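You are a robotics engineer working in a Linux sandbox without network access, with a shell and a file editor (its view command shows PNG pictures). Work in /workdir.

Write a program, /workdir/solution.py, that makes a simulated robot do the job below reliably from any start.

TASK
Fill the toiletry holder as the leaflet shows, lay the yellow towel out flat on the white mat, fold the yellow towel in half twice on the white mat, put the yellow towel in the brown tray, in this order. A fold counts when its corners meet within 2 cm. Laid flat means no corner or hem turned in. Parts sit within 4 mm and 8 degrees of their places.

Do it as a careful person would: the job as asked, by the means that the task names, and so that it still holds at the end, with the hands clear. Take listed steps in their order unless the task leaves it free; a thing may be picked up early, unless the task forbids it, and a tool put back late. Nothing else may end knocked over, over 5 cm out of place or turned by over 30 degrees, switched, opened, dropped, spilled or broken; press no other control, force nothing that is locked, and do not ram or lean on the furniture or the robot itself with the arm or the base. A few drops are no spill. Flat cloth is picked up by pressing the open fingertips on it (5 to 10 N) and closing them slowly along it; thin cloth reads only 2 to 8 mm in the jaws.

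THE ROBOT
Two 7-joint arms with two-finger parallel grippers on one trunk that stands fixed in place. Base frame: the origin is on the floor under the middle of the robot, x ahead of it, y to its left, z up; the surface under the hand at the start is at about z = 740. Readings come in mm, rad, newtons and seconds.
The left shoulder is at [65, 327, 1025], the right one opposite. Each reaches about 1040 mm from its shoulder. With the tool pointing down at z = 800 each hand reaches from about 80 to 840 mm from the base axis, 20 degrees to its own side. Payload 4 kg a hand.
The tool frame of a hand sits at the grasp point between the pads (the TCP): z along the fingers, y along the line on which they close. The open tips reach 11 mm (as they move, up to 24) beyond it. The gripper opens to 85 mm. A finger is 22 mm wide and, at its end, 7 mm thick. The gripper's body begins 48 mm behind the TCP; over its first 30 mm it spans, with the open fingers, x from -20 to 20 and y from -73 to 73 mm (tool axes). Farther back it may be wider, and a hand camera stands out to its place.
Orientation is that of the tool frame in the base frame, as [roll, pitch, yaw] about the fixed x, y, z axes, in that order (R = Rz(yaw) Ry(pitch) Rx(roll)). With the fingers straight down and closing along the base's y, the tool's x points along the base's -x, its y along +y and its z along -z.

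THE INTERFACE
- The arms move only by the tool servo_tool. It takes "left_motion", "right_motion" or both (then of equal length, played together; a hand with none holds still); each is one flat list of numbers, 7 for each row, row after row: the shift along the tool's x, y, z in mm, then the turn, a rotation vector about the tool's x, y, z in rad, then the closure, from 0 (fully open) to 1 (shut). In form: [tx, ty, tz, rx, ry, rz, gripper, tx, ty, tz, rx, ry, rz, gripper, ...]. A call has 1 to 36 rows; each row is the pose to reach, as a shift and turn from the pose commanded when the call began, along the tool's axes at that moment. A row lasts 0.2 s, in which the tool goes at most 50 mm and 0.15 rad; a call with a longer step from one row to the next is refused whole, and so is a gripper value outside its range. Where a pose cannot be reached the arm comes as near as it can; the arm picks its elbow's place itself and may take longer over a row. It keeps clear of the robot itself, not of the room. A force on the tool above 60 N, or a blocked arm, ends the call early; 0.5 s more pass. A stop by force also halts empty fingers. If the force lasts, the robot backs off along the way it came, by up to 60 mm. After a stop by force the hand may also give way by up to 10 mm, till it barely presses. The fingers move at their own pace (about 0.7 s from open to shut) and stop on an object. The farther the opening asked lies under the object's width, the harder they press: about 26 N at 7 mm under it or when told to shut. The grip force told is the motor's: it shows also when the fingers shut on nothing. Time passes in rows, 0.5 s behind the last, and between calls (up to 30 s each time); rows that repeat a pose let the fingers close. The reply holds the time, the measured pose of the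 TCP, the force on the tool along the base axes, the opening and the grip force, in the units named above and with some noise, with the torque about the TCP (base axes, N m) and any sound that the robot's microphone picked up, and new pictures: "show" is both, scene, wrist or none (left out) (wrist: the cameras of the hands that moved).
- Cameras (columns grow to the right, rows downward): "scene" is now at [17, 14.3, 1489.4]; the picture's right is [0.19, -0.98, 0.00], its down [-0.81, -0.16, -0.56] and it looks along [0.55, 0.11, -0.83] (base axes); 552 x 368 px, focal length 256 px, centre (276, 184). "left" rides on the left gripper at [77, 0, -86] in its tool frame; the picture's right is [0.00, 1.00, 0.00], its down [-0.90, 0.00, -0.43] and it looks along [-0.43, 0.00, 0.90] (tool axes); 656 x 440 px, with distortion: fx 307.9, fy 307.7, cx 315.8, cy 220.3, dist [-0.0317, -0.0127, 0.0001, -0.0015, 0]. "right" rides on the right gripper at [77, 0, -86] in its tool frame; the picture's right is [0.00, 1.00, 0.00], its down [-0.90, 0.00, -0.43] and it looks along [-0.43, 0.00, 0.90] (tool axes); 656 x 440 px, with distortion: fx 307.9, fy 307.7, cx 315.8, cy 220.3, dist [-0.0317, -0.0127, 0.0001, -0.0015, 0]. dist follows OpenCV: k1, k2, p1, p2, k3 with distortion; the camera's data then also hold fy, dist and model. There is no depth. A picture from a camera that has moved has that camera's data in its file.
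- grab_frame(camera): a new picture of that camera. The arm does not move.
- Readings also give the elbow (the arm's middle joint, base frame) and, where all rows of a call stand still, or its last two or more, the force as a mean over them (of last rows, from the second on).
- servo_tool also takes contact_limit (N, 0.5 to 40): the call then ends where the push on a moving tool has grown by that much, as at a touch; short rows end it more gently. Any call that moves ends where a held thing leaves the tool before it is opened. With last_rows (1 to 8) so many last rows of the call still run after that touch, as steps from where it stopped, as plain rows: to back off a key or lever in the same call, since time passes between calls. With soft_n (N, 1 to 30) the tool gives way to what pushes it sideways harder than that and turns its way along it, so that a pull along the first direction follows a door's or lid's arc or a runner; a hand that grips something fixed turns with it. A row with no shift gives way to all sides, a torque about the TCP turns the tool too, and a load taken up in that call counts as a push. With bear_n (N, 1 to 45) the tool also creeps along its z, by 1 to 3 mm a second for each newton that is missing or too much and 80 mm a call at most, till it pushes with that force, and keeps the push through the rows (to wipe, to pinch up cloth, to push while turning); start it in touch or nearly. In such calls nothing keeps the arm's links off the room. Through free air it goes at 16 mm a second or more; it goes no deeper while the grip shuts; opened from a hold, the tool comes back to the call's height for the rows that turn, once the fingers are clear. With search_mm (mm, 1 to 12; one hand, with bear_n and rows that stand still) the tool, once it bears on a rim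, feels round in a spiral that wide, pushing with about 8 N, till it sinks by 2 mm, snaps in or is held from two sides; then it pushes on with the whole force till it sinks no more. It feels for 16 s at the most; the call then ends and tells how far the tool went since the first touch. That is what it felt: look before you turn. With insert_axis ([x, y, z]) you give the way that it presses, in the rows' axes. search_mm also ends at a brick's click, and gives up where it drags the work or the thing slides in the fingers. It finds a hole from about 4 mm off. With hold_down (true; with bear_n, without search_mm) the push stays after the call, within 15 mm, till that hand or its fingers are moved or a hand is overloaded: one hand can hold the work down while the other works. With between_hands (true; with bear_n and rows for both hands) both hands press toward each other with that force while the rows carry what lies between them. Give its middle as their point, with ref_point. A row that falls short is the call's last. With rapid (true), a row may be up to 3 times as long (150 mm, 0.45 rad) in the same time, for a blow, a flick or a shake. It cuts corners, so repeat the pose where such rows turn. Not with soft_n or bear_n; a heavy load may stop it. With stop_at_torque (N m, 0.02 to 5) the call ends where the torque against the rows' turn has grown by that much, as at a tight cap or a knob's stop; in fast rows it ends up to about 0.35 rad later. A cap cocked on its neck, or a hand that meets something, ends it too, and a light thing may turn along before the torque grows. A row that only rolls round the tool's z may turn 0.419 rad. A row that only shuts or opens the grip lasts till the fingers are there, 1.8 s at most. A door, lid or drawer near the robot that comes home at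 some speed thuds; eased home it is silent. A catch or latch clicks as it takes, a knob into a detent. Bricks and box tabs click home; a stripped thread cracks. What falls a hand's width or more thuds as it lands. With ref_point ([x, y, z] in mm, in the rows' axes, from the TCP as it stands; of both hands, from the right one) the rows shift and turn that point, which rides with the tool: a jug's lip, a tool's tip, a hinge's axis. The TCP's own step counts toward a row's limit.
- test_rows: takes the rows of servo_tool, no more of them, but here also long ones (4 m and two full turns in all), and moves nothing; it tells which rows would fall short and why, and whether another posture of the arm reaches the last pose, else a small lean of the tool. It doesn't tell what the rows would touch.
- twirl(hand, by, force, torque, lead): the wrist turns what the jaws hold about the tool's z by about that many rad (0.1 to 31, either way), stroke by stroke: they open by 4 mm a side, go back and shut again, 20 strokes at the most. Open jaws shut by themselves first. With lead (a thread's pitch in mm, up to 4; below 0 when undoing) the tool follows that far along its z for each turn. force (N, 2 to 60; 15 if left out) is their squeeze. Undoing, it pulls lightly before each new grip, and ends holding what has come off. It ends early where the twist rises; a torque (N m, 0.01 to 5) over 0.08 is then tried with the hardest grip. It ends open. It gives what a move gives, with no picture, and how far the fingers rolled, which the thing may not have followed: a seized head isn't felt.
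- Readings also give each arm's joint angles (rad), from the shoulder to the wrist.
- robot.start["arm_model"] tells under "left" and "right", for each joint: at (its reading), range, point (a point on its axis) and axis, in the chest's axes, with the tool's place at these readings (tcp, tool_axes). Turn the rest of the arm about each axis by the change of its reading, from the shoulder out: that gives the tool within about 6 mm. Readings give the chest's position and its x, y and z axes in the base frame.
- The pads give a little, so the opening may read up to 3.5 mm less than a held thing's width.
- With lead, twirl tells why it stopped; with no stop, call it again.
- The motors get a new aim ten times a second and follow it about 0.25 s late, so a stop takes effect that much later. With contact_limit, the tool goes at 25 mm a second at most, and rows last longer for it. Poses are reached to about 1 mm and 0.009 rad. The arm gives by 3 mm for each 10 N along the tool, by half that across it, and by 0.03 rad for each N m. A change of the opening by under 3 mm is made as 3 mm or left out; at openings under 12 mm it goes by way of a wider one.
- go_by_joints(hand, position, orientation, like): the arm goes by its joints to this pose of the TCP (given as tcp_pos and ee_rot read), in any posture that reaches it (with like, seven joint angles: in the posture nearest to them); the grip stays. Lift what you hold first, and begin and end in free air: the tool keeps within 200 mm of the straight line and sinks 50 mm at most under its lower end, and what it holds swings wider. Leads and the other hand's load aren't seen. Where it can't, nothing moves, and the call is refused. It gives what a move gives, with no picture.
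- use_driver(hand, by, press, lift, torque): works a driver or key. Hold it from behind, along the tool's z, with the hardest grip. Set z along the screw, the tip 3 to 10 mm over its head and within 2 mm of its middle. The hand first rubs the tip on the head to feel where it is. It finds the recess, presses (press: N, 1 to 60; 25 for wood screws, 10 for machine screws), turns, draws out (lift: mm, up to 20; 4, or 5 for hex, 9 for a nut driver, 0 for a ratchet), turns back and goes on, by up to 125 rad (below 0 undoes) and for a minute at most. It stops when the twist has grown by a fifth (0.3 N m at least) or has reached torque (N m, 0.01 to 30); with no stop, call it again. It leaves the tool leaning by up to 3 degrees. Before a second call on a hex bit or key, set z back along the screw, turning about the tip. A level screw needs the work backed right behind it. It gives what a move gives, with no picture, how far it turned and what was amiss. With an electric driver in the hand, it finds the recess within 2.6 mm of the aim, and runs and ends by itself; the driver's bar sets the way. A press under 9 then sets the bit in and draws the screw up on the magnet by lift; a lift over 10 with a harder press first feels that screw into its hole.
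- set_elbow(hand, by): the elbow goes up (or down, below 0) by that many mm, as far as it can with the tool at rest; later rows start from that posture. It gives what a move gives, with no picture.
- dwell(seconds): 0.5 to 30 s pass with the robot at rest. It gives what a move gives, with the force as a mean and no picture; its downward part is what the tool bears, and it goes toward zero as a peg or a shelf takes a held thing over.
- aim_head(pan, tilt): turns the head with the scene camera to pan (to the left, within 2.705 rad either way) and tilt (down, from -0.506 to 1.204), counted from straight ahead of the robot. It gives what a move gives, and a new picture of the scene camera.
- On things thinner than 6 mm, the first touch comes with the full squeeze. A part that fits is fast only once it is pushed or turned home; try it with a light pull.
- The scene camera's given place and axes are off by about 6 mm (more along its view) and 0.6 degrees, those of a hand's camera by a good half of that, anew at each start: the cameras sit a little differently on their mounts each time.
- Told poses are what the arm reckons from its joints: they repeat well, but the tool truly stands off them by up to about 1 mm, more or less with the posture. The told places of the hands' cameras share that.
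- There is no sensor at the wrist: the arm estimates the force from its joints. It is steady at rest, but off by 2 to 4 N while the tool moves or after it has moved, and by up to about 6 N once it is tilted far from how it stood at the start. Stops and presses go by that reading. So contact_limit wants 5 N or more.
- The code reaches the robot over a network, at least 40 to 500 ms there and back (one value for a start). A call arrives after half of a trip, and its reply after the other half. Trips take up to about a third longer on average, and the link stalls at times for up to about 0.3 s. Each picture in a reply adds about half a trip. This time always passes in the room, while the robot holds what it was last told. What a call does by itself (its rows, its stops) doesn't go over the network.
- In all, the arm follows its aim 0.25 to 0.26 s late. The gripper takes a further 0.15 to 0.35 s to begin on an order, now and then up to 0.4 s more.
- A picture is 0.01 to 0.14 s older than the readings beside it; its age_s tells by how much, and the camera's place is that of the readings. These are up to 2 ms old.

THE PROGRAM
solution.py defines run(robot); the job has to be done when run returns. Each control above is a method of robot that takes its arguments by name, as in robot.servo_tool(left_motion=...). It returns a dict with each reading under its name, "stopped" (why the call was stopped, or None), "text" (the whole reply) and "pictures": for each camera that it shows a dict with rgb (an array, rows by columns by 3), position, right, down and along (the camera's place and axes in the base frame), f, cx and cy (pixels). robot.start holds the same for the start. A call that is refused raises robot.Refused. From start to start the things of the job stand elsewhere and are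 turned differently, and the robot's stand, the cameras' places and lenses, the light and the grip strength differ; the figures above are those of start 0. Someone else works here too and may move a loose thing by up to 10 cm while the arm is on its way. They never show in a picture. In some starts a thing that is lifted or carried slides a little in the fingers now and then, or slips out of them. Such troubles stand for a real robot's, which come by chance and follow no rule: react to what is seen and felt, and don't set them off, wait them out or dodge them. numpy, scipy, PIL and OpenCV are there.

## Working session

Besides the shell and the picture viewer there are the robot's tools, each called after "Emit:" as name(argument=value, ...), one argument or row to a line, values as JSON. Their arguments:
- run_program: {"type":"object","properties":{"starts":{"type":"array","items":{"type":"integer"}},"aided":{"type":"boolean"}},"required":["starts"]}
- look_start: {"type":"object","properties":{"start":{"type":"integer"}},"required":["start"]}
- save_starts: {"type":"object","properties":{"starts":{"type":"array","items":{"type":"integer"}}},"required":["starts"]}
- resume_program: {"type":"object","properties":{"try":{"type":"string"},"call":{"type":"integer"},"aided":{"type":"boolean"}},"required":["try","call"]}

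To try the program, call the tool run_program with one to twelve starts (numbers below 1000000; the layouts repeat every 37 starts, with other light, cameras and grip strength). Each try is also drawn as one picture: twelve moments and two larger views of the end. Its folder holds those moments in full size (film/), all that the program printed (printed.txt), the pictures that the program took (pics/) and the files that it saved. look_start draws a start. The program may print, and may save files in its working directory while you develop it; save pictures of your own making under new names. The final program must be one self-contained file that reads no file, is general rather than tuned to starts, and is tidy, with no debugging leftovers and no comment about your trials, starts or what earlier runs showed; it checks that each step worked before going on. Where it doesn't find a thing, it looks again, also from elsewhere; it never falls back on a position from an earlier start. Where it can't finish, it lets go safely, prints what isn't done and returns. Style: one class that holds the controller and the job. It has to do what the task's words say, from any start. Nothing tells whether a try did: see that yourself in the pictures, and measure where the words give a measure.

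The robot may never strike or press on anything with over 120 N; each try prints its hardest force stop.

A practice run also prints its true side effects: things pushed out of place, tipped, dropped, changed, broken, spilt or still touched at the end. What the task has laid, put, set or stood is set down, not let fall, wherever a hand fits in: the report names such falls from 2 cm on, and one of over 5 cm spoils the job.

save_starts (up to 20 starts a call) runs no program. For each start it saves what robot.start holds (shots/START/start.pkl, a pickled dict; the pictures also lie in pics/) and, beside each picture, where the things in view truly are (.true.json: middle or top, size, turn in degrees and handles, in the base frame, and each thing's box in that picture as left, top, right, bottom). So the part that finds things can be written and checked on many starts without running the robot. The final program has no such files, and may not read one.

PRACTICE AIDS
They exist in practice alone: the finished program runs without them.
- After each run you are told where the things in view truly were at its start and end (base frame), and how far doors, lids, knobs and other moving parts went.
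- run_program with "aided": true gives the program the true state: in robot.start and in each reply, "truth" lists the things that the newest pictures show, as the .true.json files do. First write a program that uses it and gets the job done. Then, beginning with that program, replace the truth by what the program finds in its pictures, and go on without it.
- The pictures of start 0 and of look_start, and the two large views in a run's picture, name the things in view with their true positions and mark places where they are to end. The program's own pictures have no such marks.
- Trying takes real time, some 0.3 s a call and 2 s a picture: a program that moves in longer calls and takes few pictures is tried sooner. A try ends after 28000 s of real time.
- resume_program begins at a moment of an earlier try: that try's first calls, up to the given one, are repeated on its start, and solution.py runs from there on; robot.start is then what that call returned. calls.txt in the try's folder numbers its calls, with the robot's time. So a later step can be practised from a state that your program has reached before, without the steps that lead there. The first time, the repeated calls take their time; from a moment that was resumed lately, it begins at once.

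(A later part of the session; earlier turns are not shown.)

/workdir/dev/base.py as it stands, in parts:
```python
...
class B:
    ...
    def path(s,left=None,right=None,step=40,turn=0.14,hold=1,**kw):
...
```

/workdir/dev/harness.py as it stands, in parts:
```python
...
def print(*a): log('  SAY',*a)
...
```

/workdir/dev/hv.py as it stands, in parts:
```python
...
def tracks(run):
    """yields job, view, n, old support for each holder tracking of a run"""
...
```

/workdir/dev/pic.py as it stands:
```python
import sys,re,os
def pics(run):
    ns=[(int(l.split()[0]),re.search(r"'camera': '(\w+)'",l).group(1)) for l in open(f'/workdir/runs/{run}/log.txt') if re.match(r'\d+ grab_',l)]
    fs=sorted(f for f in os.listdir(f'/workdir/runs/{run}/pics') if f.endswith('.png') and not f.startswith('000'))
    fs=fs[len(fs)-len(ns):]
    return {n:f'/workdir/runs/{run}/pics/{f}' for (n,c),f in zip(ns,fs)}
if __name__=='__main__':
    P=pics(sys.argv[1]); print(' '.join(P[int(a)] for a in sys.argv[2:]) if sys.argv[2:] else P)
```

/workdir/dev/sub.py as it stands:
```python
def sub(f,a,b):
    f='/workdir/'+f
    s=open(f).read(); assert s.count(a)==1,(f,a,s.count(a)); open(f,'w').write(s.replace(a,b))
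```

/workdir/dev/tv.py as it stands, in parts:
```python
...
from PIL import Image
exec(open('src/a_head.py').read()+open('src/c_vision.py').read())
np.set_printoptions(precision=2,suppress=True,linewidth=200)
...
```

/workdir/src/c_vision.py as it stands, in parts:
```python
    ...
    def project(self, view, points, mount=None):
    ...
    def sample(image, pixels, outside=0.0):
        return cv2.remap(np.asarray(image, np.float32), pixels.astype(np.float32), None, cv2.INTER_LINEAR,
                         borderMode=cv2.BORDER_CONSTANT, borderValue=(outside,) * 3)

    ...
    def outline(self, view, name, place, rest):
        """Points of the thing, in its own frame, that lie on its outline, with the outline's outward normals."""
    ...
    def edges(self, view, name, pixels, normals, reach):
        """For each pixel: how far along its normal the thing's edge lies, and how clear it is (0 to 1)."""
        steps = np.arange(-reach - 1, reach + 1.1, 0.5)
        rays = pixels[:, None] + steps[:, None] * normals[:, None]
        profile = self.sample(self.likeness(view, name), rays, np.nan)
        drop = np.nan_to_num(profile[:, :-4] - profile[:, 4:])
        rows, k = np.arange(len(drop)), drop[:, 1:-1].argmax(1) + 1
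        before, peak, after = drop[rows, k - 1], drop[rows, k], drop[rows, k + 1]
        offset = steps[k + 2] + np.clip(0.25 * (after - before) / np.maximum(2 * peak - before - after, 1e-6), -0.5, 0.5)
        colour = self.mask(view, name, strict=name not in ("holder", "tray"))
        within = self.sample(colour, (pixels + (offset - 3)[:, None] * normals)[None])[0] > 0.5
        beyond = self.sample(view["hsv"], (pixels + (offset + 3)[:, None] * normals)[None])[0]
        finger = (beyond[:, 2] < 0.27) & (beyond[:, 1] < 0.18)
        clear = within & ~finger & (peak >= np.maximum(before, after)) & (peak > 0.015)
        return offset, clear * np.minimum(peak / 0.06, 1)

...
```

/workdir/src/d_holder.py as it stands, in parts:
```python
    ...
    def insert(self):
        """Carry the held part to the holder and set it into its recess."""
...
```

```bash
cd /workdir && cat src/g_fold.py src/h_tray.py src/z_run.py; cat dev/x_all.py dev/harness.py
```

```text
    # ---------------------------------------------------------------- folding the towel

    def corner_near(self, view, expected, outward):
        """The towel's corner that points outward near where it is expected."""
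        outline = self.silhouette(view, expected, 45)
        near = [] if outline is None else outline[np.linalg.norm(outline - expected, axis=1) < 40]
        if len(near) < 20:
            raise Setback("the towel has slid away")
        return near[(near @ outward).argmax()] + 1.5 * outward

    def fold(self, outline, layers):
        """Carry a hem over onto the opposite one: the left hem of the flat towel, the near end of the strip."""
        def stage(points, z, lean, opening=0.0):
            poses = {hand: np.array([*point, TABLE + z, bearing(way) + 90, *(lean * way), opening])
                     for hand, point in zip(HANDS, points)}
            if layers == 2:
                poses["left"][4:6] -= 12 * across(way)
                poses["right"][3:6] += [-180, *(12 * across(way))]
            return poses

        # The second fold pushes its inner layer out; the first one allows for half of that by a shear.
        inset, shear, lean = {1: (12, 13, 0), 2: (19, 2, 8)}[layers]
        level = 2 + 10 * layers
        left, right, right_goal, left_goal = np.roll(self.corners(outline), -1 - layers, 0)
        way = unit(left_goal + right_goal - left - right) if layers == 1 else unit(left_goal - left)
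        inward = np.array([[-1], [1]]) * across(way)
        if layers == 2:  # the open side of the strip has no single corner
            end = outline[(outline - left) @ inward[0] > 100]
            right = left + 146 * inward[0] + np.percentile((end - left) @ way, 3) * way
        starts = np.array([left, right]) + inset * inward
        goals = starts + (np.array([left_goal, right_goal]) - starts) @ way[:, None] * way
        self.pinch(stage(starts + 16 * way, 4 * layers, 4 + 2 * layers, 38), outline, way)
        self.haul([stage(starts + share * (goals - starts), z, tilt)
                   for share, z, tilt in ((0.12, 35, 6), (0.27, 80, 5), (0.51, 125, 0), (0.72, 85, 0))], step=20, rest=2)
        corners = np.array([self.corner_near(self.look(hand), goal, way - side)
                            for hand, goal, side in zip(HANDS, (left_goal, right_goal), inward)])
        aside = (corners - [left, right]).mean(0) if layers == 1 else corners[0] - left_goal
        goals += ((corners - goals) @ way)[:, None] * way + (shear + aside @ across(way)) * across(way)
        points = goals - 32 * way
        self.haul([stage(points - 10 * way, level + 22, lean / 2), stage(points, level + 7, lean)], step=20)
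        self.carry([stage(points, level, lean)], step=4)
        # The rear fingers pin the cloth down while the front ones open and smooth the hem forward.
        for openings in ((10, 20, 30), (40, 50, 60, 70, 80)):
            self.carry([stage(points + opening / 2 * way, level, lean, opening) for opening in openings], rest=2)
        self.carry([stage(points + 40 * way, level + 25, lean, 80)], step=5)
        self.carry([{hand: self.changed(self.pose(hand), z=900) for hand in HANDS}])
        self.towel = (3 * goals + starts).mean(0) / 4

    # ---------------------------------------------------------------- putting the towel away

    def view_tray(self):
        """Look at the tray from high above, following it if it has been moved."""
        mat = self.seen["mat"]["place"]
        elsewhere = [mat + offset for offset in ((150, -330, 0), (-50, -450, 0), (200, -600, 0), (200, -50, 0))]
        self.make_room("right")
        for _ in range(7):
            if "tray" not in self.seen and not elsewhere:
                break
            near = self.seen.pop("tray")["place"] if "tray" in self.seen else elsewhere.pop(0)
            self.travel("right", self.vantage("right", near, 1200))
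            tray = self.find(self.look("right"), "tray", near, 260)
            if tray:
                self.seen["tray"] = tray
                if np.linalg.norm(tray["place"][:2] - near[:2]) < 60:
                    return
        raise Setback("the tray is not to be seen")

    def put_in_tray(self, outline):
        """Pinch the folded towel up through all its layers near its open end, and lay it in the tray, crease first."""
        def stage(s, z, lean, opening=0.0):
            point = middle + s * way - 18 * across(way)
            return {"right": np.array([*point, TABLE + z, bearing(way) - 90, *(lean * way), opening])}

        middle, (way, _), (length, _) = self.box(outline)
        self.make_room("right")
        self.pinch(stage(length / 2 - 60, 14, 0, 68), outline, way, ridge=16)
        if self.width("right") < 12:
            raise Setback("not all layers of the towel are in the fingers")
        self.haul([stage(42, 125, 0)], step=20)
        for _ in range(4):
            middle, way = self.seen["tray"]["place"][:2], heading(wrap(bearing(self.seen["tray"]["turn"][:, 0]), 90))
            self.haul([stage(0, 125, 15)], step=18)
            tray = self.fit([self.look("right")], "tray", self.seen["tray"], (4, 4, 0.1, 0.05, 0.05, 2))
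            if tray["support"] > 0.4:
                break
            self.view_tray()
        # The lean keeps the loose hems off the floor while the crease end is drawn out.
        self.haul([stage(*place) for place in ((-48, 92, 42), (-46, 70, 42), (-6, 48, 42), (36, 45, 42), (28, 32, 25), (24, 19, 0))],
                  step=14)
        self.work_jaws({"right": [16, *np.linspace(16, 78, 13), 78, 78]}, 0.8 * way, sink=8)
        self.carry([{"right": self.changed(self.pose("right"), z=900)}], step=20)
        self.towel = middle

    def bring_to_mat(self, outline):
        """Pinch up an untidy towel in its middle and set it down on the mat."""
        def stage(point, z, opening=0.0):
            return {"right": np.array([*point, TABLE + z, -90, 0, 0, opening])}

        places = (outline[::20, None] + outline[::20]).reshape(-1, 2) / 2
        middle = max(places, key=lambda place: cv2.pointPolygonTest(outline.astype(np.float32), tuple(place), True))
        goal = self.towel_place() + [0, -40]
        self.make_room("right")
        self.pinch(stage(middle, 8, 60), outline)
        self.haul([stage(middle, 270), stage(goal + [60, 0], 270), stage(goal, 60), stage(goal, 30)], step=25)
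        self.carry([stage(goal, 30, 80)] * 3 + [stage(goal, 160, 80)])
        self.towel = goal

    # ---------------------------------------------------------------- the job

    def folds(self, outline):
        """How many neat folds an outline shows, or None if the towel lies untidily."""
        corners, (length, width) = self.corners(outline), self.box(outline)[2]
        hems = np.linalg.norm(corners - np.roll(corners, 1, 0), axis=1)
        if self.area(outline) > 0.92 * TOWEL ** 2 and hems.min() > TOWEL - 20:
            return 0 if (self.tips(outline)[1] < 14).sum() == 4 else None
        if self.area(outline) > 0.85 * length * width and hems.min() > TOWEL / 2 - 15 and width < TOWEL / 2 + 16:
            if abs(length - TOWEL - 5) < 18:
                return 1
            if abs(length - TOWEL / 2 - 5) < 15:
                return 2
        return None

    def lies_on(self, points, name, size):
        thing = self.seen[name]
        return (abs((points - thing["place"][:2]) @ thing["turn"][:2, :2]) < np.array(size[:2]) / 2).all()

    def is_put_away(self, outline):
        """Whether the towel lies in the tray and is still folded."""
        sides = self.box(outline)[2]
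        return (self.lies_on(outline, "tray", np.add(TRAY_SIZE, 6)) and sides.max() < TOWEL / 2 + 28
                and self.area(outline) > max(0.2 * TOWEL ** 2, 0.8 * sides.prod()))

    def tend_towel(self):
        """Spread, fold and put away the towel, judging after each step what it needs next."""
        self.view_tray()
        self.calibrate("right", "tray")
        reached, setbacks, laid_in_tray = None, 0, False
        for _ in range(30):
            try:
                outline = self.view_towel()
                if laid_in_tray and not self.is_put_away(outline):
                    self.view_tray()
                if laid_in_tray and self.is_put_away(outline):
                    return
                folds, laid_in_tray = self.folds(outline), False
                in_order = folds == 0 or (None not in (folds, reached) and folds <= reached + 1)
                in_place = folds == reached == 2 or self.lies_on(outline, "mat", np.add(MAT_SIZE, 30))
                reached = folds if in_order and in_place and setbacks < 3 else None
                if reached == 2:
                    self.put_in_tray(outline)
                    laid_in_tray = True
                elif reached is not None:
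                    self.fold(outline, reached + 1)
                elif setbacks % 4 == 3 or self.lies_on(outline.mean(0), "tray", TRAY_SIZE):
                    self.bring_to_mat(outline)
                else:
                    self.spread(outline)
                setbacks = 0
            except Setback as setback:
                print(f"Trying again: {setback}.")
                setbacks += 1
                self.let_go()
        raise Setback("the towel does not come right")

    def withdraw(self):
        """Set down whatever the hands still hold, and park them."""
        for step in (self.free_left_hand if self.held else self.let_go,
                     lambda: self.make_room("left"), lambda: self.make_room("right")):
            try:
                step()
            except (Setback, self.robot.Refused) as trouble:
                print(f"The hands may not be clear: {trouble}.")

    def run(self):
        steps = [("finding the things", self.survey), ("filling the holder", self.fill_holder),
                 ("making room for the towel", self.clear_mat),
                 ("spreading, folding and putting away the towel", self.tend_towel),
                 ("checking the holder once more", self.fill_holder)]
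        try:
            while steps:
                steps[0][1]()
                steps.pop(0)
            print("Done.")
        except (Setback, self.robot.Refused) as trouble:
            print(f"Not done: {'; '.join(name for name, _ in steps)} ({trouble}).")
        finally:
            self.withdraw()


def run(robot):
    Job(robot).run()
TRACE=['find','fit','take','insert','best_grip','is_seated','track_holder','set_down','can_carry']
def main(j): j.run()


# ======== development harness
import pickle, time, functools, traceback, builtins
np.set_printoptions(precision=1, suppress=True, linewidth=250)
_log = open('log.txt', 'w')
def log(*a):
    builtins.print(*a, file=_log, flush=True)
def _short(x):
    if isinstance(x, dict):
        if 'hsv' in x: return '<%s %s>' % (x['camera'], x.get('n'))
        if 'place' in x and 'turn' in x: return '{%s yaw %.1f tilt %.1f %s}' % (x['place'], bearing(x['turn'][:, 0]), np.degrees(np.arccos(min(1, x['turn'][2, 2]))), ' '.join('%s %.2f' % (k, x[k]) for k in ('score', 'support') if k in x))
        return '{' + ', '.join('%s: %s' % (k, _short(v)) for k, v in x.items()) + '}'
    if isinstance(x, (list, tuple)): return '[' + ', '.join(_short(v) for v in x[:8]) + ']'
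    if isinstance(x, np.ndarray): return str(x).replace('\n', '') if x.size < 17 else '<arr>'
    if isinstance(x, float): return '%.2f' % x
    return '<fn>' if callable(x) else str(x)
class Proxy:
    def __init__(s, r): s.r = r; s.start = r.start; s.Refused = r.Refused; s.n = 0; s.tape = []; s.truth = {}; s.t0 = time.time(); s.see(r.start)
    def see(s, rep):
        T = rep.get('truth', []); T = T['things'] if isinstance(T, dict) else T
        for t in T:
            if t['name'] == 'yellow towel' and s.truth.get(t['name']) != t: log('      TOWEL', np.array(t['own_corners']).astype(int).tolist(), t['lies_open'], t['top_z'])
            elif t['name'] in s.truth and 'foot_top_z' in t and 'foot_top_z' in s.truth[t['name']] and s.truth[t['name']]['centre'] != t['centre']: log('      TRUE', t['name'], t['centre'], t['yaw'], t['tilt'])
            if t['name'] not in s.truth or 'centre' in t or 'centre' not in s.truth[t['name']]: s.truth[t['name']] = t
    def __getattr__(s, name):
        def f(**kw):
            rep = getattr(s.r, name)(**kw); s.n += 1
            if name == 'test_rows': log(s.n, 'test', rep['text'][:400].replace('\n', ' / '), int(time.time() - s.t0)); return rep
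            hs = [h for h in HANDS if h + '_motion' in kw or kw.get('hand') == h]
            log(s.n, name[:5], {k: v for k, v in kw.items() if 'motion' not in k and k not in ('like', 'orientation', 'position')} or '', ' | '.join('%s n%d p%s F%s w%s g%s' % (h[0], len(kw.get(h + '_motion', [])) // 7, rep[h + '_tcp_pos'], rep[h + '_ft_force'], rep[h + '_gripper_width'], rep[h + '_grip_force']) for h in hs), (rep.get('stopped') or '')[:70].replace('stopped in ','').replace('the force on the tool changed by as much','touch'), rep.get('clock'), int(time.time() - s.t0))
            for l in rep['text'].split('\n'):
                if not l.startswith(('clock', 'left_', 'right_', 'left joints', 'right joints', 'chest', 'head', 'truth')) and l.strip() and l!='taken' and l!=rep.get('stopped'): log('    >', l[:260])
            s.see(rep)
            return rep
        return f
def _trace(name):
    f = getattr(Job, name)
    def g(self, *a, **k):
        try: r = f(self, *a, **k)
        except Setback as e:
            log('  !', name, _short(a), e); raise
        log('  .', name, _short(a), '->', _short(r)); return r
    setattr(Job, name, g)
for _n in TRACE: _trace(_n)
_look = Job.look
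def _look2(self, c):
    v = _look(self, c); v['n'] = self.robot.n; return v
Job.look = _look2
KEEP=('opening','gain','mount','seen','filled','held','towel','pinched','tried')
def checkpoint(j): pickle.dump({k: getattr(j, k) for k in KEEP}, open('state_%d.pkl' % j.robot.n, 'wb'))
_vt = Job.view_towel
def _vt2(j):
    checkpoint(j); n0=j.robot.n; o = _vt(j); C=j.corners(o); T=np.array(j.robot.truth.get('yellow towel',{}).get('own_corners',np.zeros((4,3))))
    log('  OUT from %d area %.2f'%(n0,j.area(o)/290**2),'box',j.box(o)[2].round(),'fill %.2f'%(j.area(o)/j.box(o)[2].prod()),'rel',(j.box(o)[0]-j.seen['mat']['place'][:2]).round(),'hems',np.linalg.norm(C-np.roll(C,-1,0),axis=1).round(),'tips',j.tips(o)[1].round(),'folds',j.folds(o),
        'gaps',sorted(int(round(np.linalg.norm(T[i,:2]-T[k,:2]))) for i in range(4) for k in range(i)),'open',j.robot.truth.get('yellow towel',{}).get('lies_open'))
    return o
Job.view_towel = _vt2
_cm = Job.clear_mat
def _cm2(j): checkpoint(j); log('  CLEAR from %d room %.0f'%(j.robot.n,j.room_on_mat())); _cm(j); log('  CLEARED room %.0f'%j.room_on_mat(),_short(j.seen['holder']))
Job.clear_mat = _cm2
def print(*a): log('  SAY',*a)
def run(robot):
    j = Job(Proxy(robot))
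    if 'STATE' in globals():
        import base64; j.robot.n=STATE[0]; j.__dict__.update(pickle.loads(base64.b64decode(STATE[1])))
    try: main(j)
    except Exception: traceback.print_exc(file=_log); builtins.print(traceback.format_exc()[-120:])
    log('mount', {k: v.round(2).tolist() for k, v in j.mount.items()}); _log.flush()
```

```bash
cd /workdir && cat dev/hv2.py dev/hv3.py; grep -n "track_holder" runs/075_start17/log.txt | tail -22 | cut -c1-100
```

```text
import sys; sys.path.insert(0,'/workdir/dev')
from hv import *
from multiprocessing import Pool
def one(run):
    S=[];E=[];W=[]
    for j,v,n,s in tracks(run):
        h=j.seen['holder']; f=j.fit([v],'holder',h,(3,3,.1,.05,.05,2),(5,3,2.5)); S.append((round(f['support'],2),n)); E.append(np.linalg.norm(f['place']-h['place']))
        if len(S)%3==0:
            for d in ([25,0,0],[0,25,0]): W.append(j.fit([v],'holder',dict(h,place=h['place']+h['turn']@d),(3,3,.1,.05,.05,2),(5,3,2.5))['support'])
        if len(S)>=45: break
    return '%s n%d median %.2f worst %s shift50/90 %s wrong90/max %s'%(run,len(S),np.median([s for s,_ in S]),sorted(S)[:4],np.percentile(E,[50,90]).round(1),np.percentile(W,[90,100]).round(2))
if __name__=='__main__':
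    for r in Pool(4).map(one,sys.argv[1:]): print(r.replace('np.float64',''))
import sys; sys.path.insert(0,'/workdir/dev')
from hv import *
ims=[]
for a in sys.argv[1:]:
    run,ns=a.split(':'); ns=eval('['+ns+']')
    for j,v,n,s in tracks(run):
        if n in ns:
            h=j.fit([v],'holder',j.seen['holder'],(3,3,.1,.05,.05,2),(5,3,2.5)); pts,nr=j.outline(v,'holder',h['place'],h['turn']); px=j.project(v,h['place']+pts@h['turn'].T)
            off,w=j.edges(v,'holder',px,nr,2.5); im=cv2.resize((v['rgb']*330).clip(0,255).astype(np.uint8),None,fx=2,fy=2)
            for p,o,k in zip(px,off,w): cv2.circle(im,tuple((p*2+.5).astype(int)),1,(255,0,0) if k==0 else (0,255,0) if abs(o*k)<1 else (0,0,255),-1)
            ims.append(im[:720,280:1000]); ns.remove(n); print(n,h['support'])
            if not ns: break
Image.fromarray(np.hstack(ims)).save('/tmp/a.png')
1036:  . track_holder [<left 416>] -> False
1042:  . track_holder [<left 418>] -> True
1047:  . track_holder [<left 420>] -> True
1052:  . track_holder [<left 422>] -> False
1057:  . track_holder [<left 424>] -> True
1063:  . track_holder [<left 426>] -> True
1068:  . track_holder [<left 428>] -> False
1073:  . track_holder [<left 430>] -> True
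1088:  . track_holder [<left 437>] -> True
1112:  . track_holder [<left 447>] -> True
1118:  . track_holder [<left 449>] -> False
1123:  . track_holder [<left 451>] -> True
1128:  . track_holder [<left 453>] -> True
1134:  . track_holder [<left 455>] -> False
1139:  . track_holder [<left 457>] -> True
1144:  . track_holder [<left 459>] -> True
1149:  . track_holder [<left 461>] -> False
1154:  . track_holder [<left 463>] -> True
1159:  . track_holder [<left 465>] -> True
1165:  . track_holder [<left 467>] -> False
1171:  . track_holder [<left 469>] -> True
1186:  . track_holder [<left 476>] -> True
```

```bash
cd /workdir && cat dev/hv.py && cat > dev/hv4.py <<'EOF'
import sys; sys.path.insert(0,'/workdir/dev')
from hv import *
run,n0=sys.argv[1],int(sys.argv[2])
for j,v,n,s in tracks(run):
    if n==n0:
        h=j.seen['holder']; pts,nr=j.outline(v,'holder',h['place'],h['turn']); px=j.project(v,h['place']+pts@h['turn'].T)
        off,w=j.edges(v,'holder',px,nr,2.5)
        ins=j.sample(v['hsv'],(px-3*nr)[None])[0]; out=j.sample(v['hsv'],(px+3*nr)[None])[0]
        for i in range(0,len(px),6): print(px[i].round(), round(off[i],1), round(w[i],2), ins[i].round(2), out[i].round(2))
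        break
EOF
python3 dev/hv4.py 075_start17 467; python3 dev/hv3.py 075_start17:467
```

```text
# hv.py run n... : offline holder tracking on a run's pictures
import sys,re,json,pickle,glob; sys.path.insert(0,'/workdir/dev')
import numpy as np, cv2
from PIL import Image
from pic import pics
G={}; exec(''.join(open(f).read() for f in sorted(glob.glob('/workdir/src/*.py'))),G); globals().update({k:v for k,v in G.items() if not k.startswith('__')})
class R: start={}
def load(f):
    d=json.load(open(f[:-4]+'.json')); d=d.get('camera',d) if isinstance(d.get('camera'),dict) else d
    d['rgb']=np.array(Image.open(f).convert('RGB')); return d
def tracks(run):
    """yields job, view, n, old support for each holder tracking of a run"""
    L=open(f'/workdir/runs/{run}/log.txt').read().split('\n'); P=pics(run); j=Job(R()); j.mount={k:np.array(v) for k,v in eval([l for l in L if l.startswith('mount')][0][6:]).items()}
    first=[n for n in sorted(P) if 'left' in P[n]][0]; j.view_of('left',load(P[first])); filled=[]
    held=None
    for i,l in enumerate(L):
        m=re.match(r' +TRUE (\w+) (\w+).*?(\[.*\]) (\S+) (\S+)',l)
        if m and m[1]!='toiletry': held=('soap' if m[1]=='pink' else m[1],np.array(eval(m[3])),float(m[4]))
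        m=re.match(r'  \. is_seated \[<left \d+>, (\w+)\] -> True',l)
        if m and m[1] not in filled: filled.append(m[1])
        if l.startswith('  . track_holder'):
            m=re.match(r'  \. fit \[\[<left (\d+)>\], holder, \{\[(.*?)\] yaw (\S+) tilt (\S+).*support ([\d.]+)\}$',L[i-1])
            j.seen={'holder':{'place':np.array(m[2].split(),float),'turn':turn(float(m[3])*UP)}}; j.filled=list(filled)
            if float(m[4])>0.8:
                j.seen['holder']['turn']=turn([1.6,0,0])@j.seen['holder']['turn']
            j.seen.update({k:j.seat(k) for k in filled})
            if held and held[0] not in filled and held[1][2]>795: j.seen[held[0]]={'place':held[1],'turn':turn(held[2]*UP)}
            yield j,j.view_of('left',load(P[int(m[1])])),int(m[1]),float(m[5])
if __name__=='__main__':
  for a in sys.argv[1:]:
    run,ns=a.split(':'); ns=eval('['+ns+']')
    for j,v,n,s in tracks(run):
        if n in ns:
            h=j.seen['holder']; pts,nr=j.outline(v,'holder',h['place'],h['turn']); px=j.project(v,h['place']+pts@h['turn'].T)
            hsv=j.sample(v['hsv'],(px-3*nr)[None])[0]; ok=j.sample(j.mask(v,'holder'),(px-3*nr)[None])[0]>.5
            print(run,n,s,'gain',j.gain['left'].round(2),'in mask %.2f'%ok.mean(),'hsv 10/50/90',np.percentile(hsv,[10,50,90],axis=0).T.round(2).tolist()); ns.remove(n)
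[453.  44.] 1.3 1.0 [29.56  0.31  0.64] [1.7246e+02 1.7000e-01 5.7000e-01]
[452.  63.] 0.8 1.0 [37.4   0.33  0.73] [1.7548e+02 1.5000e-01 5.6000e-01]
[452.  81.] 1.0 1.0 [37.86  0.33  0.73] [1.6104e+02 1.2000e-01 5.7000e-01]
[449. 172.] 1.1 1.0 [37.61  0.3   0.7 ] [1.7062e+02 1.5000e-01 5.4000e-01]
[448. 190.] 1.1 1.0 [37.71  0.31  0.72] [1.7082e+02 1.6000e-01 5.3000e-01]
[447. 208.] 1.0 1.0 [37.9   0.31  0.71] [1.654e+02 1.400e-01 5.000e-01]
[436. 284.] 0.2 1.0 [37.85  0.31  0.73] [38.4   0.09  0.63]
[418. 284.] 0.2 1.0 [37.63  0.33  0.72] [1.8044e+02 1.8000e-01 5.1000e-01]
[400. 284.] 0.1 1.0 [37.01  0.33  0.68] [1.7914e+02 1.5000e-01 5.1000e-01]
[383. 284.] 0.1 1.0 [37.06  0.3   0.68] [1.783e+02 1.400e-01 4.900e-01]
[350. 284.] 1.1 0.0 [23.33  0.11  0.48] [23.15  0.11  0.48]
[271. 284.] -0.3 0.0 [2.766e+01 2.000e-02 4.200e-01] [4.517e+01 2.000e-02 4.200e-01]
[266. 252.] -0.2 1.0 [32.82  0.4   0.39] [1.7842e+02 1.6000e-01 2.8000e-01]
[266. 235.] -0.6 0.0 [32.5   0.43  0.42] [1.784e+02 1.600e-01 2.700e-01]
[265. 217.] -0.5 1.0 [32.45  0.43  0.44] [1.7974e+02 1.7000e-01 2.8000e-01]
[265. 200.] -0.4 1.0 [32.36  0.43  0.46] [1.8172e+02 1.7000e-01 2.8000e-01]
[265. 183.] -0.2 1.0 [31.87  0.41  0.48] [1.8017e+02 1.6000e-01 2.7000e-01]
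[265. 165.] -0.3 0.0 [32.43  0.43  0.44] [1.7964e+02 1.5000e-01 2.5000e-01]
[265. 147.] -0.5 0.0 [32.17  0.42  0.43] [1.7832e+02 1.5000e-01 2.4000e-01]
[264. 129.] -0.5 0.0 [32.66  0.42  0.49] [1.7644e+02 1.6000e-01 2.5000e-01]
[264. 111.] -0.4 0.0 [34.01  0.42  0.58] [175.63   0.18   0.26]
[264.  92.] -0.3 0.0 [33.56  0.43  0.57] [1.7819e+02 1.7000e-01 2.7000e-01]
[264.  74.] -0.2 0.0 [33.13  0.43  0.55] [1.7798e+02 1.6000e-01 2.5000e-01]
[264.  56.] -0.3 0.0 [34.28  0.42  0.58] [1.7493e+02 1.5000e-01 2.5000e-01]
[264.  37.] -0.3 0.0 [36.36  0.39  0.63] [1.7665e+02 1.7000e-01 2.7000e-01]
[264.  19.] -0.4 1.0 [38.3   0.38  0.7 ] [179.23   0.2    0.43]
[264.   0.] -0.5 1.0 [39.03  0.37  0.73] [182.08   0.22   0.53]
467 0.56875
```

View /tmp/a.png

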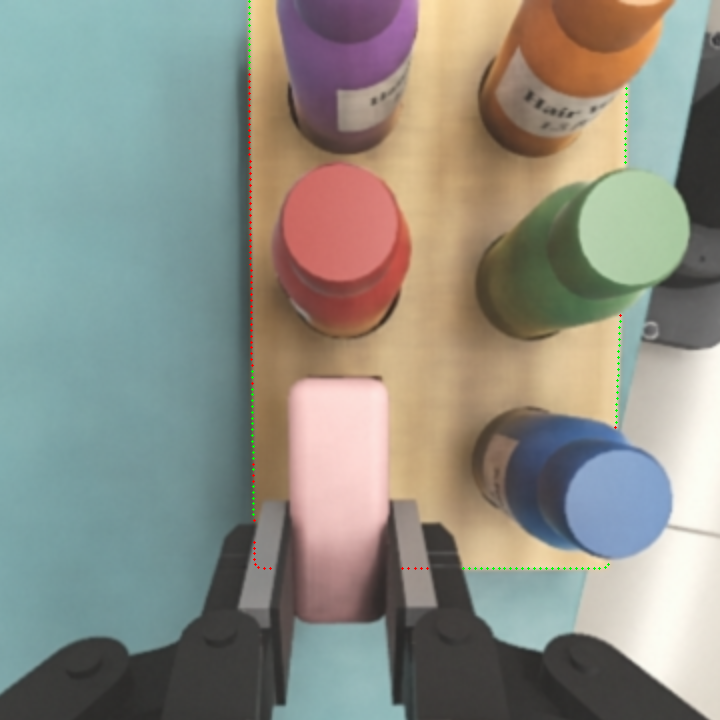

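```bash
cd /workdir && python3 dev/hv2.py 075_start17 075_start6 075_start19 075_start1 && python3 - <<'EOF'
import sys; sys.path.insert(0,'/workdir/dev')
from sub import sub
sub('src/c_vision.py','finger = (beyond[:, 2] < 0.27) & (beyond[:, 1] < 0.18)','finger = (beyond[:, 2] < 0.27) & (beyond[:, 1] < np.where(abs(beyond[:, 0] - 180) < 25, 0.1, 0.18))')
EOF
python3 dev/hv2.py 075_start17 075_start6 075_start19 075_start1
```

```text
075_start17 n45 median 0.77 worst [((0.41), 165), ((0.42), 147), ((0.43), 114), ((0.43), 153)] shift50/90 [0.6 1. ] wrong90/max [0.49 0.51]
075_start6 n45 median 0.70 worst [((0.47), 165), ((0.49), 137), ((0.51), 192), ((0.53), 151)] shift50/90 [0.5 1. ] wrong90/max [0.41 0.53]
075_start19 n45 median 0.92 worst [((0.75), 185), ((0.76), 54), ((0.79), 56), ((0.79), 169)] shift50/90 [0.4 0.8] wrong90/max [0.37 0.39]
075_start1 n20 median 0.89 worst [((0.61), 57), ((0.61), 62), ((0.69), 45), ((0.7), 55)] shift50/90 [0.4 0.9] wrong90/max [0.39 0.52]
075_start17 n45 median 0.92 worst [((0.83), 79), ((0.86), 96), ((0.87), 62), ((0.88), 165)] shift50/90 [0.6 1. ] wrong90/max [0.62 0.63]
075_start6 n45 median 0.76 worst [((0.49), 137), ((0.55), 192), ((0.58), 151), ((0.58), 157)] shift50/90 [0.5 0.9] wrong90/max [0.41 0.53]
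075_start19 n45 median 0.95 worst [((0.75), 185), ((0.76), 54), ((0.79), 56), ((0.79), 169)] shift50/90 [0.4 0.8] wrong90/max [0.37 0.39]
075_start1 n20 median 0.93 worst [((0.73), 62), ((0.76), 45), ((0.8), 57), ((0.8), 79)] shift50/90 [0.4 0.8] wrong90/max [0.39 0.52]
```

```bash
cd /workdir && for s in 6 15 19; do echo == $s; grep -n -B14 -A1 -E "! insert" runs/075_start$s/log.txt | grep -v -E "\. (fit|find)" | cut -c1-220 | head -34; done
```

```text
== 6
332-      TRUE green hair balm bottle [610.0, 266.0, 792.0] -76.0 1
333-      TRUE blue shower gel bottle [662.0, 268.0, 792.0] 164.0 1
334-      TRUE purple hand cream bottle [558.0, 207.0, 793.0] 84.0 1
335-      TRUE red bath foam bottle [612.0, 210.0, 793.0] -146.0 1
336-      TRUE pink soap bar [668.0, 212.0, 777.0] -177.0 10
337-130 servo {'bear_n': 10, 'insert_axis': [-0.34049954116218617, 0.0022470890415535807, 0.9402419970726574], 'search_mm': 6} l n12 p[642.2, 210.0, 817.1] F[1.5, -4.4, 8.6] w20.0 g40.8  223.5 310
338-    > the left tool went since the first touch: [-5.8, -1.1, -0.7]
339-      TRUE toiletry holder [606.0, 234.0, 756.0] 1.0 2
340-      TRUE orange hair wash bottle [552.0, 261.0, 792.0] 163.0 2
341-      TRUE green hair balm bottle [607.0, 263.0, 792.0] -78.0 2
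342-      TRUE blue shower gel bottle [660.0, 264.0, 792.0] 163.0 2
343-      TRUE purple hand cream bottle [553.0, 206.0, 794.0] 82.0 2
344-      TRUE red bath foam bottle [608.0, 207.0, 793.0] -148.0 2
345-      TRUE pink soap bar [663.0, 210.0, 776.0] -179.0 9
346:  ! insert [] the soap does not go in
347-  SAY Trying again: the soap does not go in.
--
433-163 grab_ {'camera': 'left'}   None 387
435-  . track_holder [<left 163>] -> True
436-164 servo  l n15 p[635.8, 215.1, 907.0] F[1.1, -0.1, -0.1] w20.0 g41.0  281.6 392
437-      TRUE pink soap bar [655.0, 217.0, 874.0] -178.0 6
438-165 grab_ {'camera': 'left'}   None 393
440-  . track_holder [<left 165>] -> False
441-166 servo  l n15 p[599.4, 237.8, 993.8] F[0.9, -0.9, -1.1] w20.0 g40.6  285.4 399
442-      TRUE pink soap bar [599.0, 245.0, 956.0] -90.0 26
443-167 grab_ {'camera': 'left'}   None 400
444-      TRUE pink soap bar [599.0, 245.0, 957.0] -90.0 26
446-  . track_holder [<left 167>] -> True
447:  ! insert [] the holder does not stay in place
448-  SAY Trying again: the holder does not stay in place.
--
530-      TRUE pink soap bar [656.0, 216.0, 877.0] -178.0 2
531-202 grab_ {'camera': 'left'}   None 495
533-  . track_holder [<left 202>] -> True
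== 15
273-112 servo {'contact_limit': 7} l n19 p[400.7, 356.5, 834.6] F[-0.3, 1.0, 0.4] w19.9 g32.3 row 3 (left hand): touch 180.1 253
274-      TRUE pink soap bar [401.0, 370.0, 784.0] 89.0 20
275-113 servo {'bear_n': 10, 'insert_axis': [-0.34618023470989706, 0.0029999406064275995, 0.9381632296421334]} l n12 p[400.4, 357.2, 834.0] F[-1.3, 3.0, 9.2] w19.9 g32.1  183.1 256
276-      TRUE toiletry holder [429.0, 429.0, 754.0] -90.0 0
277-      TRUE pink soap bar [401.0, 371.0, 783.0] 89.0 20
278-114 servo {'bear_n': 10, 'insert_axis': [-0.34618023470989706, 0.0029999406064275995, 0.9381632296421334], 'search_mm': 6} l n12 p[397.2, 353.5, 826.5] F[0.8, 0.5, -2.8] w19.9 g31.7 row 12 (left hand): it sank and be
279-    > the left tool went since the first touch: [-3.4, -3.4, -7.6]
280-      TRUE toiletry holder [429.0, 421.0, 754.0] -91.0 0
281-      TRUE orange hair wash bottle [458.0, 474.0, 791.0] -92.0 0
282-      TRUE green hair balm bottle [457.0, 421.0, 791.0] 47.0 0
283-      TRUE blue shower gel bottle [456.0, 367.0, 791.0] 177.0 0
284-      TRUE purple hand cream bottle [402.0, 475.0, 791.0] 66.0 0
285-      TRUE red bath foam bottle [401.0, 421.0, 791.0] 8.0 0
286-      TRUE pink soap bar [398.0, 371.0, 778.0] 88.0 14
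287:  ! insert [] the soap does not go in
288-  SAY Trying again: the soap does not go in.
== 19
269-      TRUE green hair balm bottle [499.0, 384.0, 896.0] -102.0 0
270-106 grab_ {'camera': 'left'}   None 280
272-  . track_holder [<left 106>] -> True
273-107 servo  l n4 p[498.8, 384.8, 883.0] F[0.5, -0.1, -1.8] w24.0 g42.7  186.0 282
274-      TRUE green hair balm bottle [499.0, 384.0, 834.0] -102.0 0
275-108 grab_ {'camera': 'left'}   None 283
277-  . track_holder [<left 108>] -> False
278-109 servo  l n5 p[470.4, 382.5, 994.5] F[2.4, -0.6, -2.6] w24.0 g42.9  187.9 286
279-      TRUE green hair balm bottle [470.0, 381.0, 945.0] -109.0 0
280-110 grab_ {'camera': 'left'}   None 287
282-  . track_holder [<left 110>] -> True
283:  ! insert [] the holder does not stay in place
284-  SAY Trying again: the holder does not stay in place.
--
458-183 grab_ {'camera': 'left'}   None 429
460-  . track_holder [<left 183>] -> True
461-184 servo  l n3 p[443.0, 440.4, 946.0] F[2.0, -2.2, -3.0] w23.5 g42.1  278.8 431
462-      TRUE purple hand cream bottle [443.0, 441.0, 897.0] -162.0 1
463-185 grab_ {'camera': 'left'}   None 433
465-  . track_holder [<left 185>] -> False
466-186 servo  l n3 p[470.6, 382.9, 994.3] F[0.7, -0.9, -5.0] w23.5 g42.7  280.3 435
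467-      TRUE purple hand cream bottle [470.0, 382.0, 945.0] -168.0 0
468-187 grab_ {'camera': 'left'}   None 436
469-      TRUE purple hand cream bottle [471.0, 382.0, 945.0] -168.0 0
471-  . track_holder [<left 187>] -> True
472:  ! insert [] the holder does not stay in place
473-  SAY Trying again: the holder does not stay in place.
--
525-209 servo {'contact_limit': 8} l n4 p[583.9, 26.6, 854.4] F[2.4, -1.5, 0.3] w41.5 g0.1  316.2 487
526-210 servo {'contact_limit': 8} l n7 p[583.4, 25.2, 832.1] F[1.6, 0.7, -0.4] w41.5 g0.2  318.1 489
527-211 servo  l n3 p[583.4, 25.2, 832.4] F[1.6, 1.3, -1.4] w25.7 g42.8  319.7 491
528-212 grab_ {'camera': 'left'}   None 492
529-  . take [purple] -> None
530-213 servo  l n15 p[446.2, 440.3, 944.8] F[0.4, 0.1, -3.3] w24.5 g43.4  323.4 498
```

```bash
cd /workdir && sed -n 243,300p runs/075_start15/log.txt | grep -v -E "\. (fit|find)|bottle" | cut -c1-200; echo; sed -n 296,331p runs/075_start6/log.txt | grep -v -E "\. (fit|find)|bottle" | cut -c1-200
```

```text
  . best_grip [soap, {[746.1 545.2 762.5] yaw 62.7 tilt 0.0 score 0.87 support 0.91}] -> [741.5 536.4 770.5  62.7   9.2  17.8  42. ]
99 servo  l n13 p[725.9, 506.9, 902.3] F[-0.4, 0.4, 0.3] w41.6 g0.2  163.2 229
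100 grab_ {'camera': 'left'}   None 230
  . best_grip [soap, {[753.3 545.6 762.5] yaw 63.2 tilt 0.0 score 0.86 support 0.93}] -> [748.8 536.7 770.5  63.2   9.   17.8  42. ]
101 servo  l n4 p[745.9, 529.7, 835.1] F[0.5, 0.5, -0.2] w41.6 g0.0  165.4 232
102 grab_ {'camera': 'left'}   None 233
103 servo {'contact_limit': 8} l n5 p[745.0, 529.4, 814.8] F[0.2, 0.1, 0.7] w41.6 g0.1  167.7 235
104 servo {'contact_limit': 8} l n7 p[744.5, 529.6, 792.9] F[2.1, 1.2, 1.0] w41.6 g0.1  169.6 237
105 servo  l n3 p[744.5, 529.5, 793.2] F[2.2, 1.1, 1.2] w19.9 g31.7  171.4 239
106 grab_ {'camera': 'left'}   None 240
  . take [soap] -> None
107 servo  l n16 p[399.5, 357.8, 906.6] F[0.4, 0.9, -1.0] w19.9 g32.1  175.4 245
      TRUE pink soap bar [400.0, 372.0, 855.0] 89.0 21
108 grab_ {'camera': 'left'}   None 246
  . track_holder [<left 108>] -> True
109 servo  l n4 p[400.8, 356.6, 843.4] F[-1.2, 2.0, -0.7] w19.9 g31.8  177.1 248
      TRUE pink soap bar [401.0, 371.0, 792.0] 89.0 21
110 grab_ {'camera': 'left'}   None 249
  . track_holder [<left 110>] -> True
111 servo {'contact_limit': 8} l n7 p[400.6, 356.8, 834.5] F[-0.8, 0.6, 1.6] w19.9 g31.9 row 5 (left hand): touch 178.9 251
      TRUE pink soap bar [401.0, 371.0, 784.0] 89.0 21
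112 servo {'contact_limit': 7} l n19 p[400.7, 356.5, 834.6] F[-0.3, 1.0, 0.4] w19.9 g32.3 row 3 (left hand): touch 180.1 253
      TRUE pink soap bar [401.0, 370.0, 784.0] 89.0 20
113 servo {'bear_n': 10, 'insert_axis': [-0.34618023470989706, 0.0029999406064275995, 0.9381632296421334]} l n12 p[400.4, 357.2, 834.0] F[-1.3, 3.0, 9.2] w19.9 g32.1  183.1 256
      TRUE toiletry holder [429.0, 429.0, 754.0] -90.0 0
      TRUE pink soap bar [401.0, 371.0, 783.0] 89.0 20
114 servo {'bear_n': 10, 'insert_axis': [-0.34618023470989706, 0.0029999406064275995, 0.9381632296421334], 'search_mm': 6} l n12 p[397.2, 353.5, 826.5] F[0.8, 0.5, -2.8] w19.9 g31.7 row 12 (left hand)
    > the left tool went since the first touch: [-3.4, -3.4, -7.6]
      TRUE toiletry holder [429.0, 421.0, 754.0] -91.0 0
      TRUE pink soap bar [398.0, 371.0, 778.0] 88.0 14
  ! insert [] the soap does not go in
  SAY Trying again: the soap does not go in.
115 servo  l n7 p[397.1, 354.0, 957.5] F[0.6, 1.0, -1.8] w19.9 g31.7  194.9 273
      TRUE toiletry holder [428.0, 421.0, 754.0] -91.0 0
      TRUE pink soap bar [398.0, 371.0, 909.0] 89.0 14
116 servo  l n13 p[517.3, 58.5, 824.9] F[-0.2, -0.7, -1.7] w19.9 g31.8  198.2 277
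      TRUE pink soap bar [526.0, 73.0, 776.0] 59.0 14
117 servo {'contact_limit': 6} l n16 p[517.6, 58.3, 818.6] F[0.9, 0.0, -0.8] w19.9 g32.7 row 6 (left hand): touch 199.9 279
      TRUE pink soap bar [526.0, 73.0, 770.0] 59.0 13
118 servo  l n3 p[517.6, 58.1, 818.7] F[0.9, 0.1, -0.5] w28.0 g0.0  201.5 281
      TRUE pink soap bar [528.0, 76.0, 764.0] 57.0 0
119 servo  l n5 p[516.7, 57.8, 907.7] F[0.0, 1.5, -0.8] w28.0 g0.1  203.1 282
  . set_down [] -> None

118 grab_ {'camera': 'left'}   None 254
  . track_holder [<left 118>] -> True
119 servo  l n4 p[647.3, 213.0, 845.6] F[0.9, -1.2, -0.4] w20.0 g40.8  189.7 256
      TRUE pink soap bar [666.0, 214.0, 814.0] -177.0 3
120 grab_ {'camera': 'left'}   None 257
  . track_holder [<left 120>] -> False
121 servo  l n17 p[611.0, 233.4, 993.8] F[0.3, -2.7, -1.7] w20.0 g40.6  193.9 262
      TRUE pink soap bar [611.0, 239.0, 948.0] -90.0 30
122 grab_ {'camera': 'left'}   None 264
  . track_holder [<left 122>] -> True
123 servo  l n15 p[648.6, 214.5, 909.1] F[1.5, -0.8, -1.0] w20.0 g40.9  197.8 269
      TRUE pink soap bar [668.0, 215.0, 868.0] -177.0 11
124 grab_ {'camera': 'left'}   None 270
  . track_holder [<left 124>] -> True
125 servo  l n4 p[647.2, 213.9, 845.6] F[0.4, -1.0, -0.4] w20.0 g41.0  199.4 272
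      TRUE pink soap bar [667.0, 215.0, 804.0] -177.0 11
126 grab_ {'camera': 'left'}   None 273
  . track_holder [<left 126>] -> True
127 servo {'contact_limit': 8} l n7 p[647.0, 211.8, 829.3] F[1.2, 0.1, 0.6] w20.0 g40.7  201.6 276
      TRUE pink soap bar [667.0, 212.0, 788.0] -177.0 11
128 servo {'contact_limit': 7} l n16 p[647.2, 211.6, 818.3] F[1.4, -0.2, 0.4] w20.0 g41.2 row 8 (left hand): touch 203.8 279
      TRUE toiletry holder [609.0, 237.0, 756.0] 3.0 2
      TRUE pink soap bar [667.0, 212.0, 777.0] -177.0 10
129 servo {'bear_n': 10, 'insert_axis': [-0.34049954116218617, 0.0022470890415535807, 0.9402419970726574]} l n12 p[647.8, 211.0, 817.8] F[-2.7, -1.3, 9.3] w20.0 g40.5  206.8 283
      TRUE toiletry holder [610.0, 237.0, 756.0] 3.0 1
```

```bash
cd /workdir && cat dev/crop.py | head -20; B="(200,40,440,340)" K=1.5 python3 dev/crop.py 4 075_start15:106,108 075_start6:116,124 075_start19:212,214,183,185; grep -n -E "take \[soap\]" -B2 runs/075_start6/log.txt | head -5 | cut -c1-100;  grep -n -E "slid" -B8 runs/075_start19/log.txt | grep -v -E "\. (fit|find)" | cut -c1-130
```

```text
# crop.py cols run:n,n,... : the part of hand pictures round the fingertips
import sys,re; sys.path.insert(0,'/workdir/dev')
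from pic import pics
from PIL import Image,ImageDraw
import os
cols=int(sys.argv[1]); B=eval(os.environ.get('B','(176,130,456,340)')); K=float(os.environ.get('K',1.3)); ims=[]
for a in sys.argv[2:]:
    run,ns=a.split(':'); P=pics(run)
    for n in ns.split(','):
        i=Image.open(P[int(n)]).convert('RGB').crop(B); i=i.resize((int(i.width*K),int(i.height*K)),Image.BICUBIC); ImageDraw.Draw(i).text((3,3),run[:3]+run[9:]+':'+n,fill=(255,0,0)); ims.append(i)
w,h=ims[0].size; M=Image.new('RGB',(w*cols,h*((len(ims)+cols-1)//cols)))
for k,i in enumerate(ims): M.paste(i,((k%cols)*w,(k//cols)*h))
M.save('/tmp/a.png')
291-      TRUE pink soap bar [581.0, 428.0, 763.0] -168.0 0
292-116 grab_ {'camera': 'left'}   None 249
293:  . take [soap] -> None
--
392-      TRUE pink soap bar [685.0, -27.0, 765.0] -161.0 0
531-      TRUE purple hand cream bottle [446.0, 441.0, 896.0] -163.0 1
532-214 grab_ {'camera': 'left'}   None 499
533-      TRUE purple hand cream bottle [446.0, 442.0, 896.0] -163.0 1
535-  . track_holder [<left 214>] -> True
536-215 servo  l n4 p[443.3, 438.0, 882.7] F[0.6, -0.2, -4.8] w24.0 g42.6  324.9 501
537-      TRUE purple hand cream bottle [443.0, 439.0, 834.0] -162.0 1
538-216 grab_ {'camera': 'left'}   None 502
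539:  ! insert [] the purple has slid in the fingers
540:  SAY Trying again: the purple has slid in the fingers.
--
657-266 servo  l n3 p[444.0, 440.1, 945.0] F[3.0, -1.1, -1.3] w24.0 g42.7  400.1 646
658-      TRUE purple hand cream bottle [444.0, 441.0, 896.0] -162.0 0
659-267 grab_ {'camera': 'left'}   None 647
661-  . track_holder [<left 267>] -> True
662-268 servo  l n4 p[443.2, 439.3, 882.0] F[1.7, 0.4, -3.7] w24.0 g42.5  401.7 650
663-      TRUE purple hand cream bottle [443.0, 440.0, 833.0] -162.0 0
664-269 grab_ {'camera': 'left'}   None 652
665:  ! insert [] the purple has slid in the fingers
666:  SAY Trying again: the purple has slid in the fingers.
--
700-285 servo  l n15 p[444.8, 439.9, 944.4] F[2.0, -1.2, -3.7] w24.0 g42.8  431.1 706
701-      TRUE purple hand cream bottle [445.0, 440.0, 896.0] -162.0 0
702-286 grab_ {'camera': 'left'}   None 707
704-  . track_holder [<left 286>] -> True
705-287 servo  l n4 p[444.9, 439.3, 883.1] F[2.4, -0.4, -3.3] w24.0 g43.1  432.7 711
706-      TRUE purple hand cream bottle [445.0, 439.0, 834.0] -162.0 0
707-288 grab_ {'camera': 'left'}   None 712
708:  ! insert [] the purple has slid in the fingers
709:  SAY Trying again: the purple has slid in the fingers.
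```

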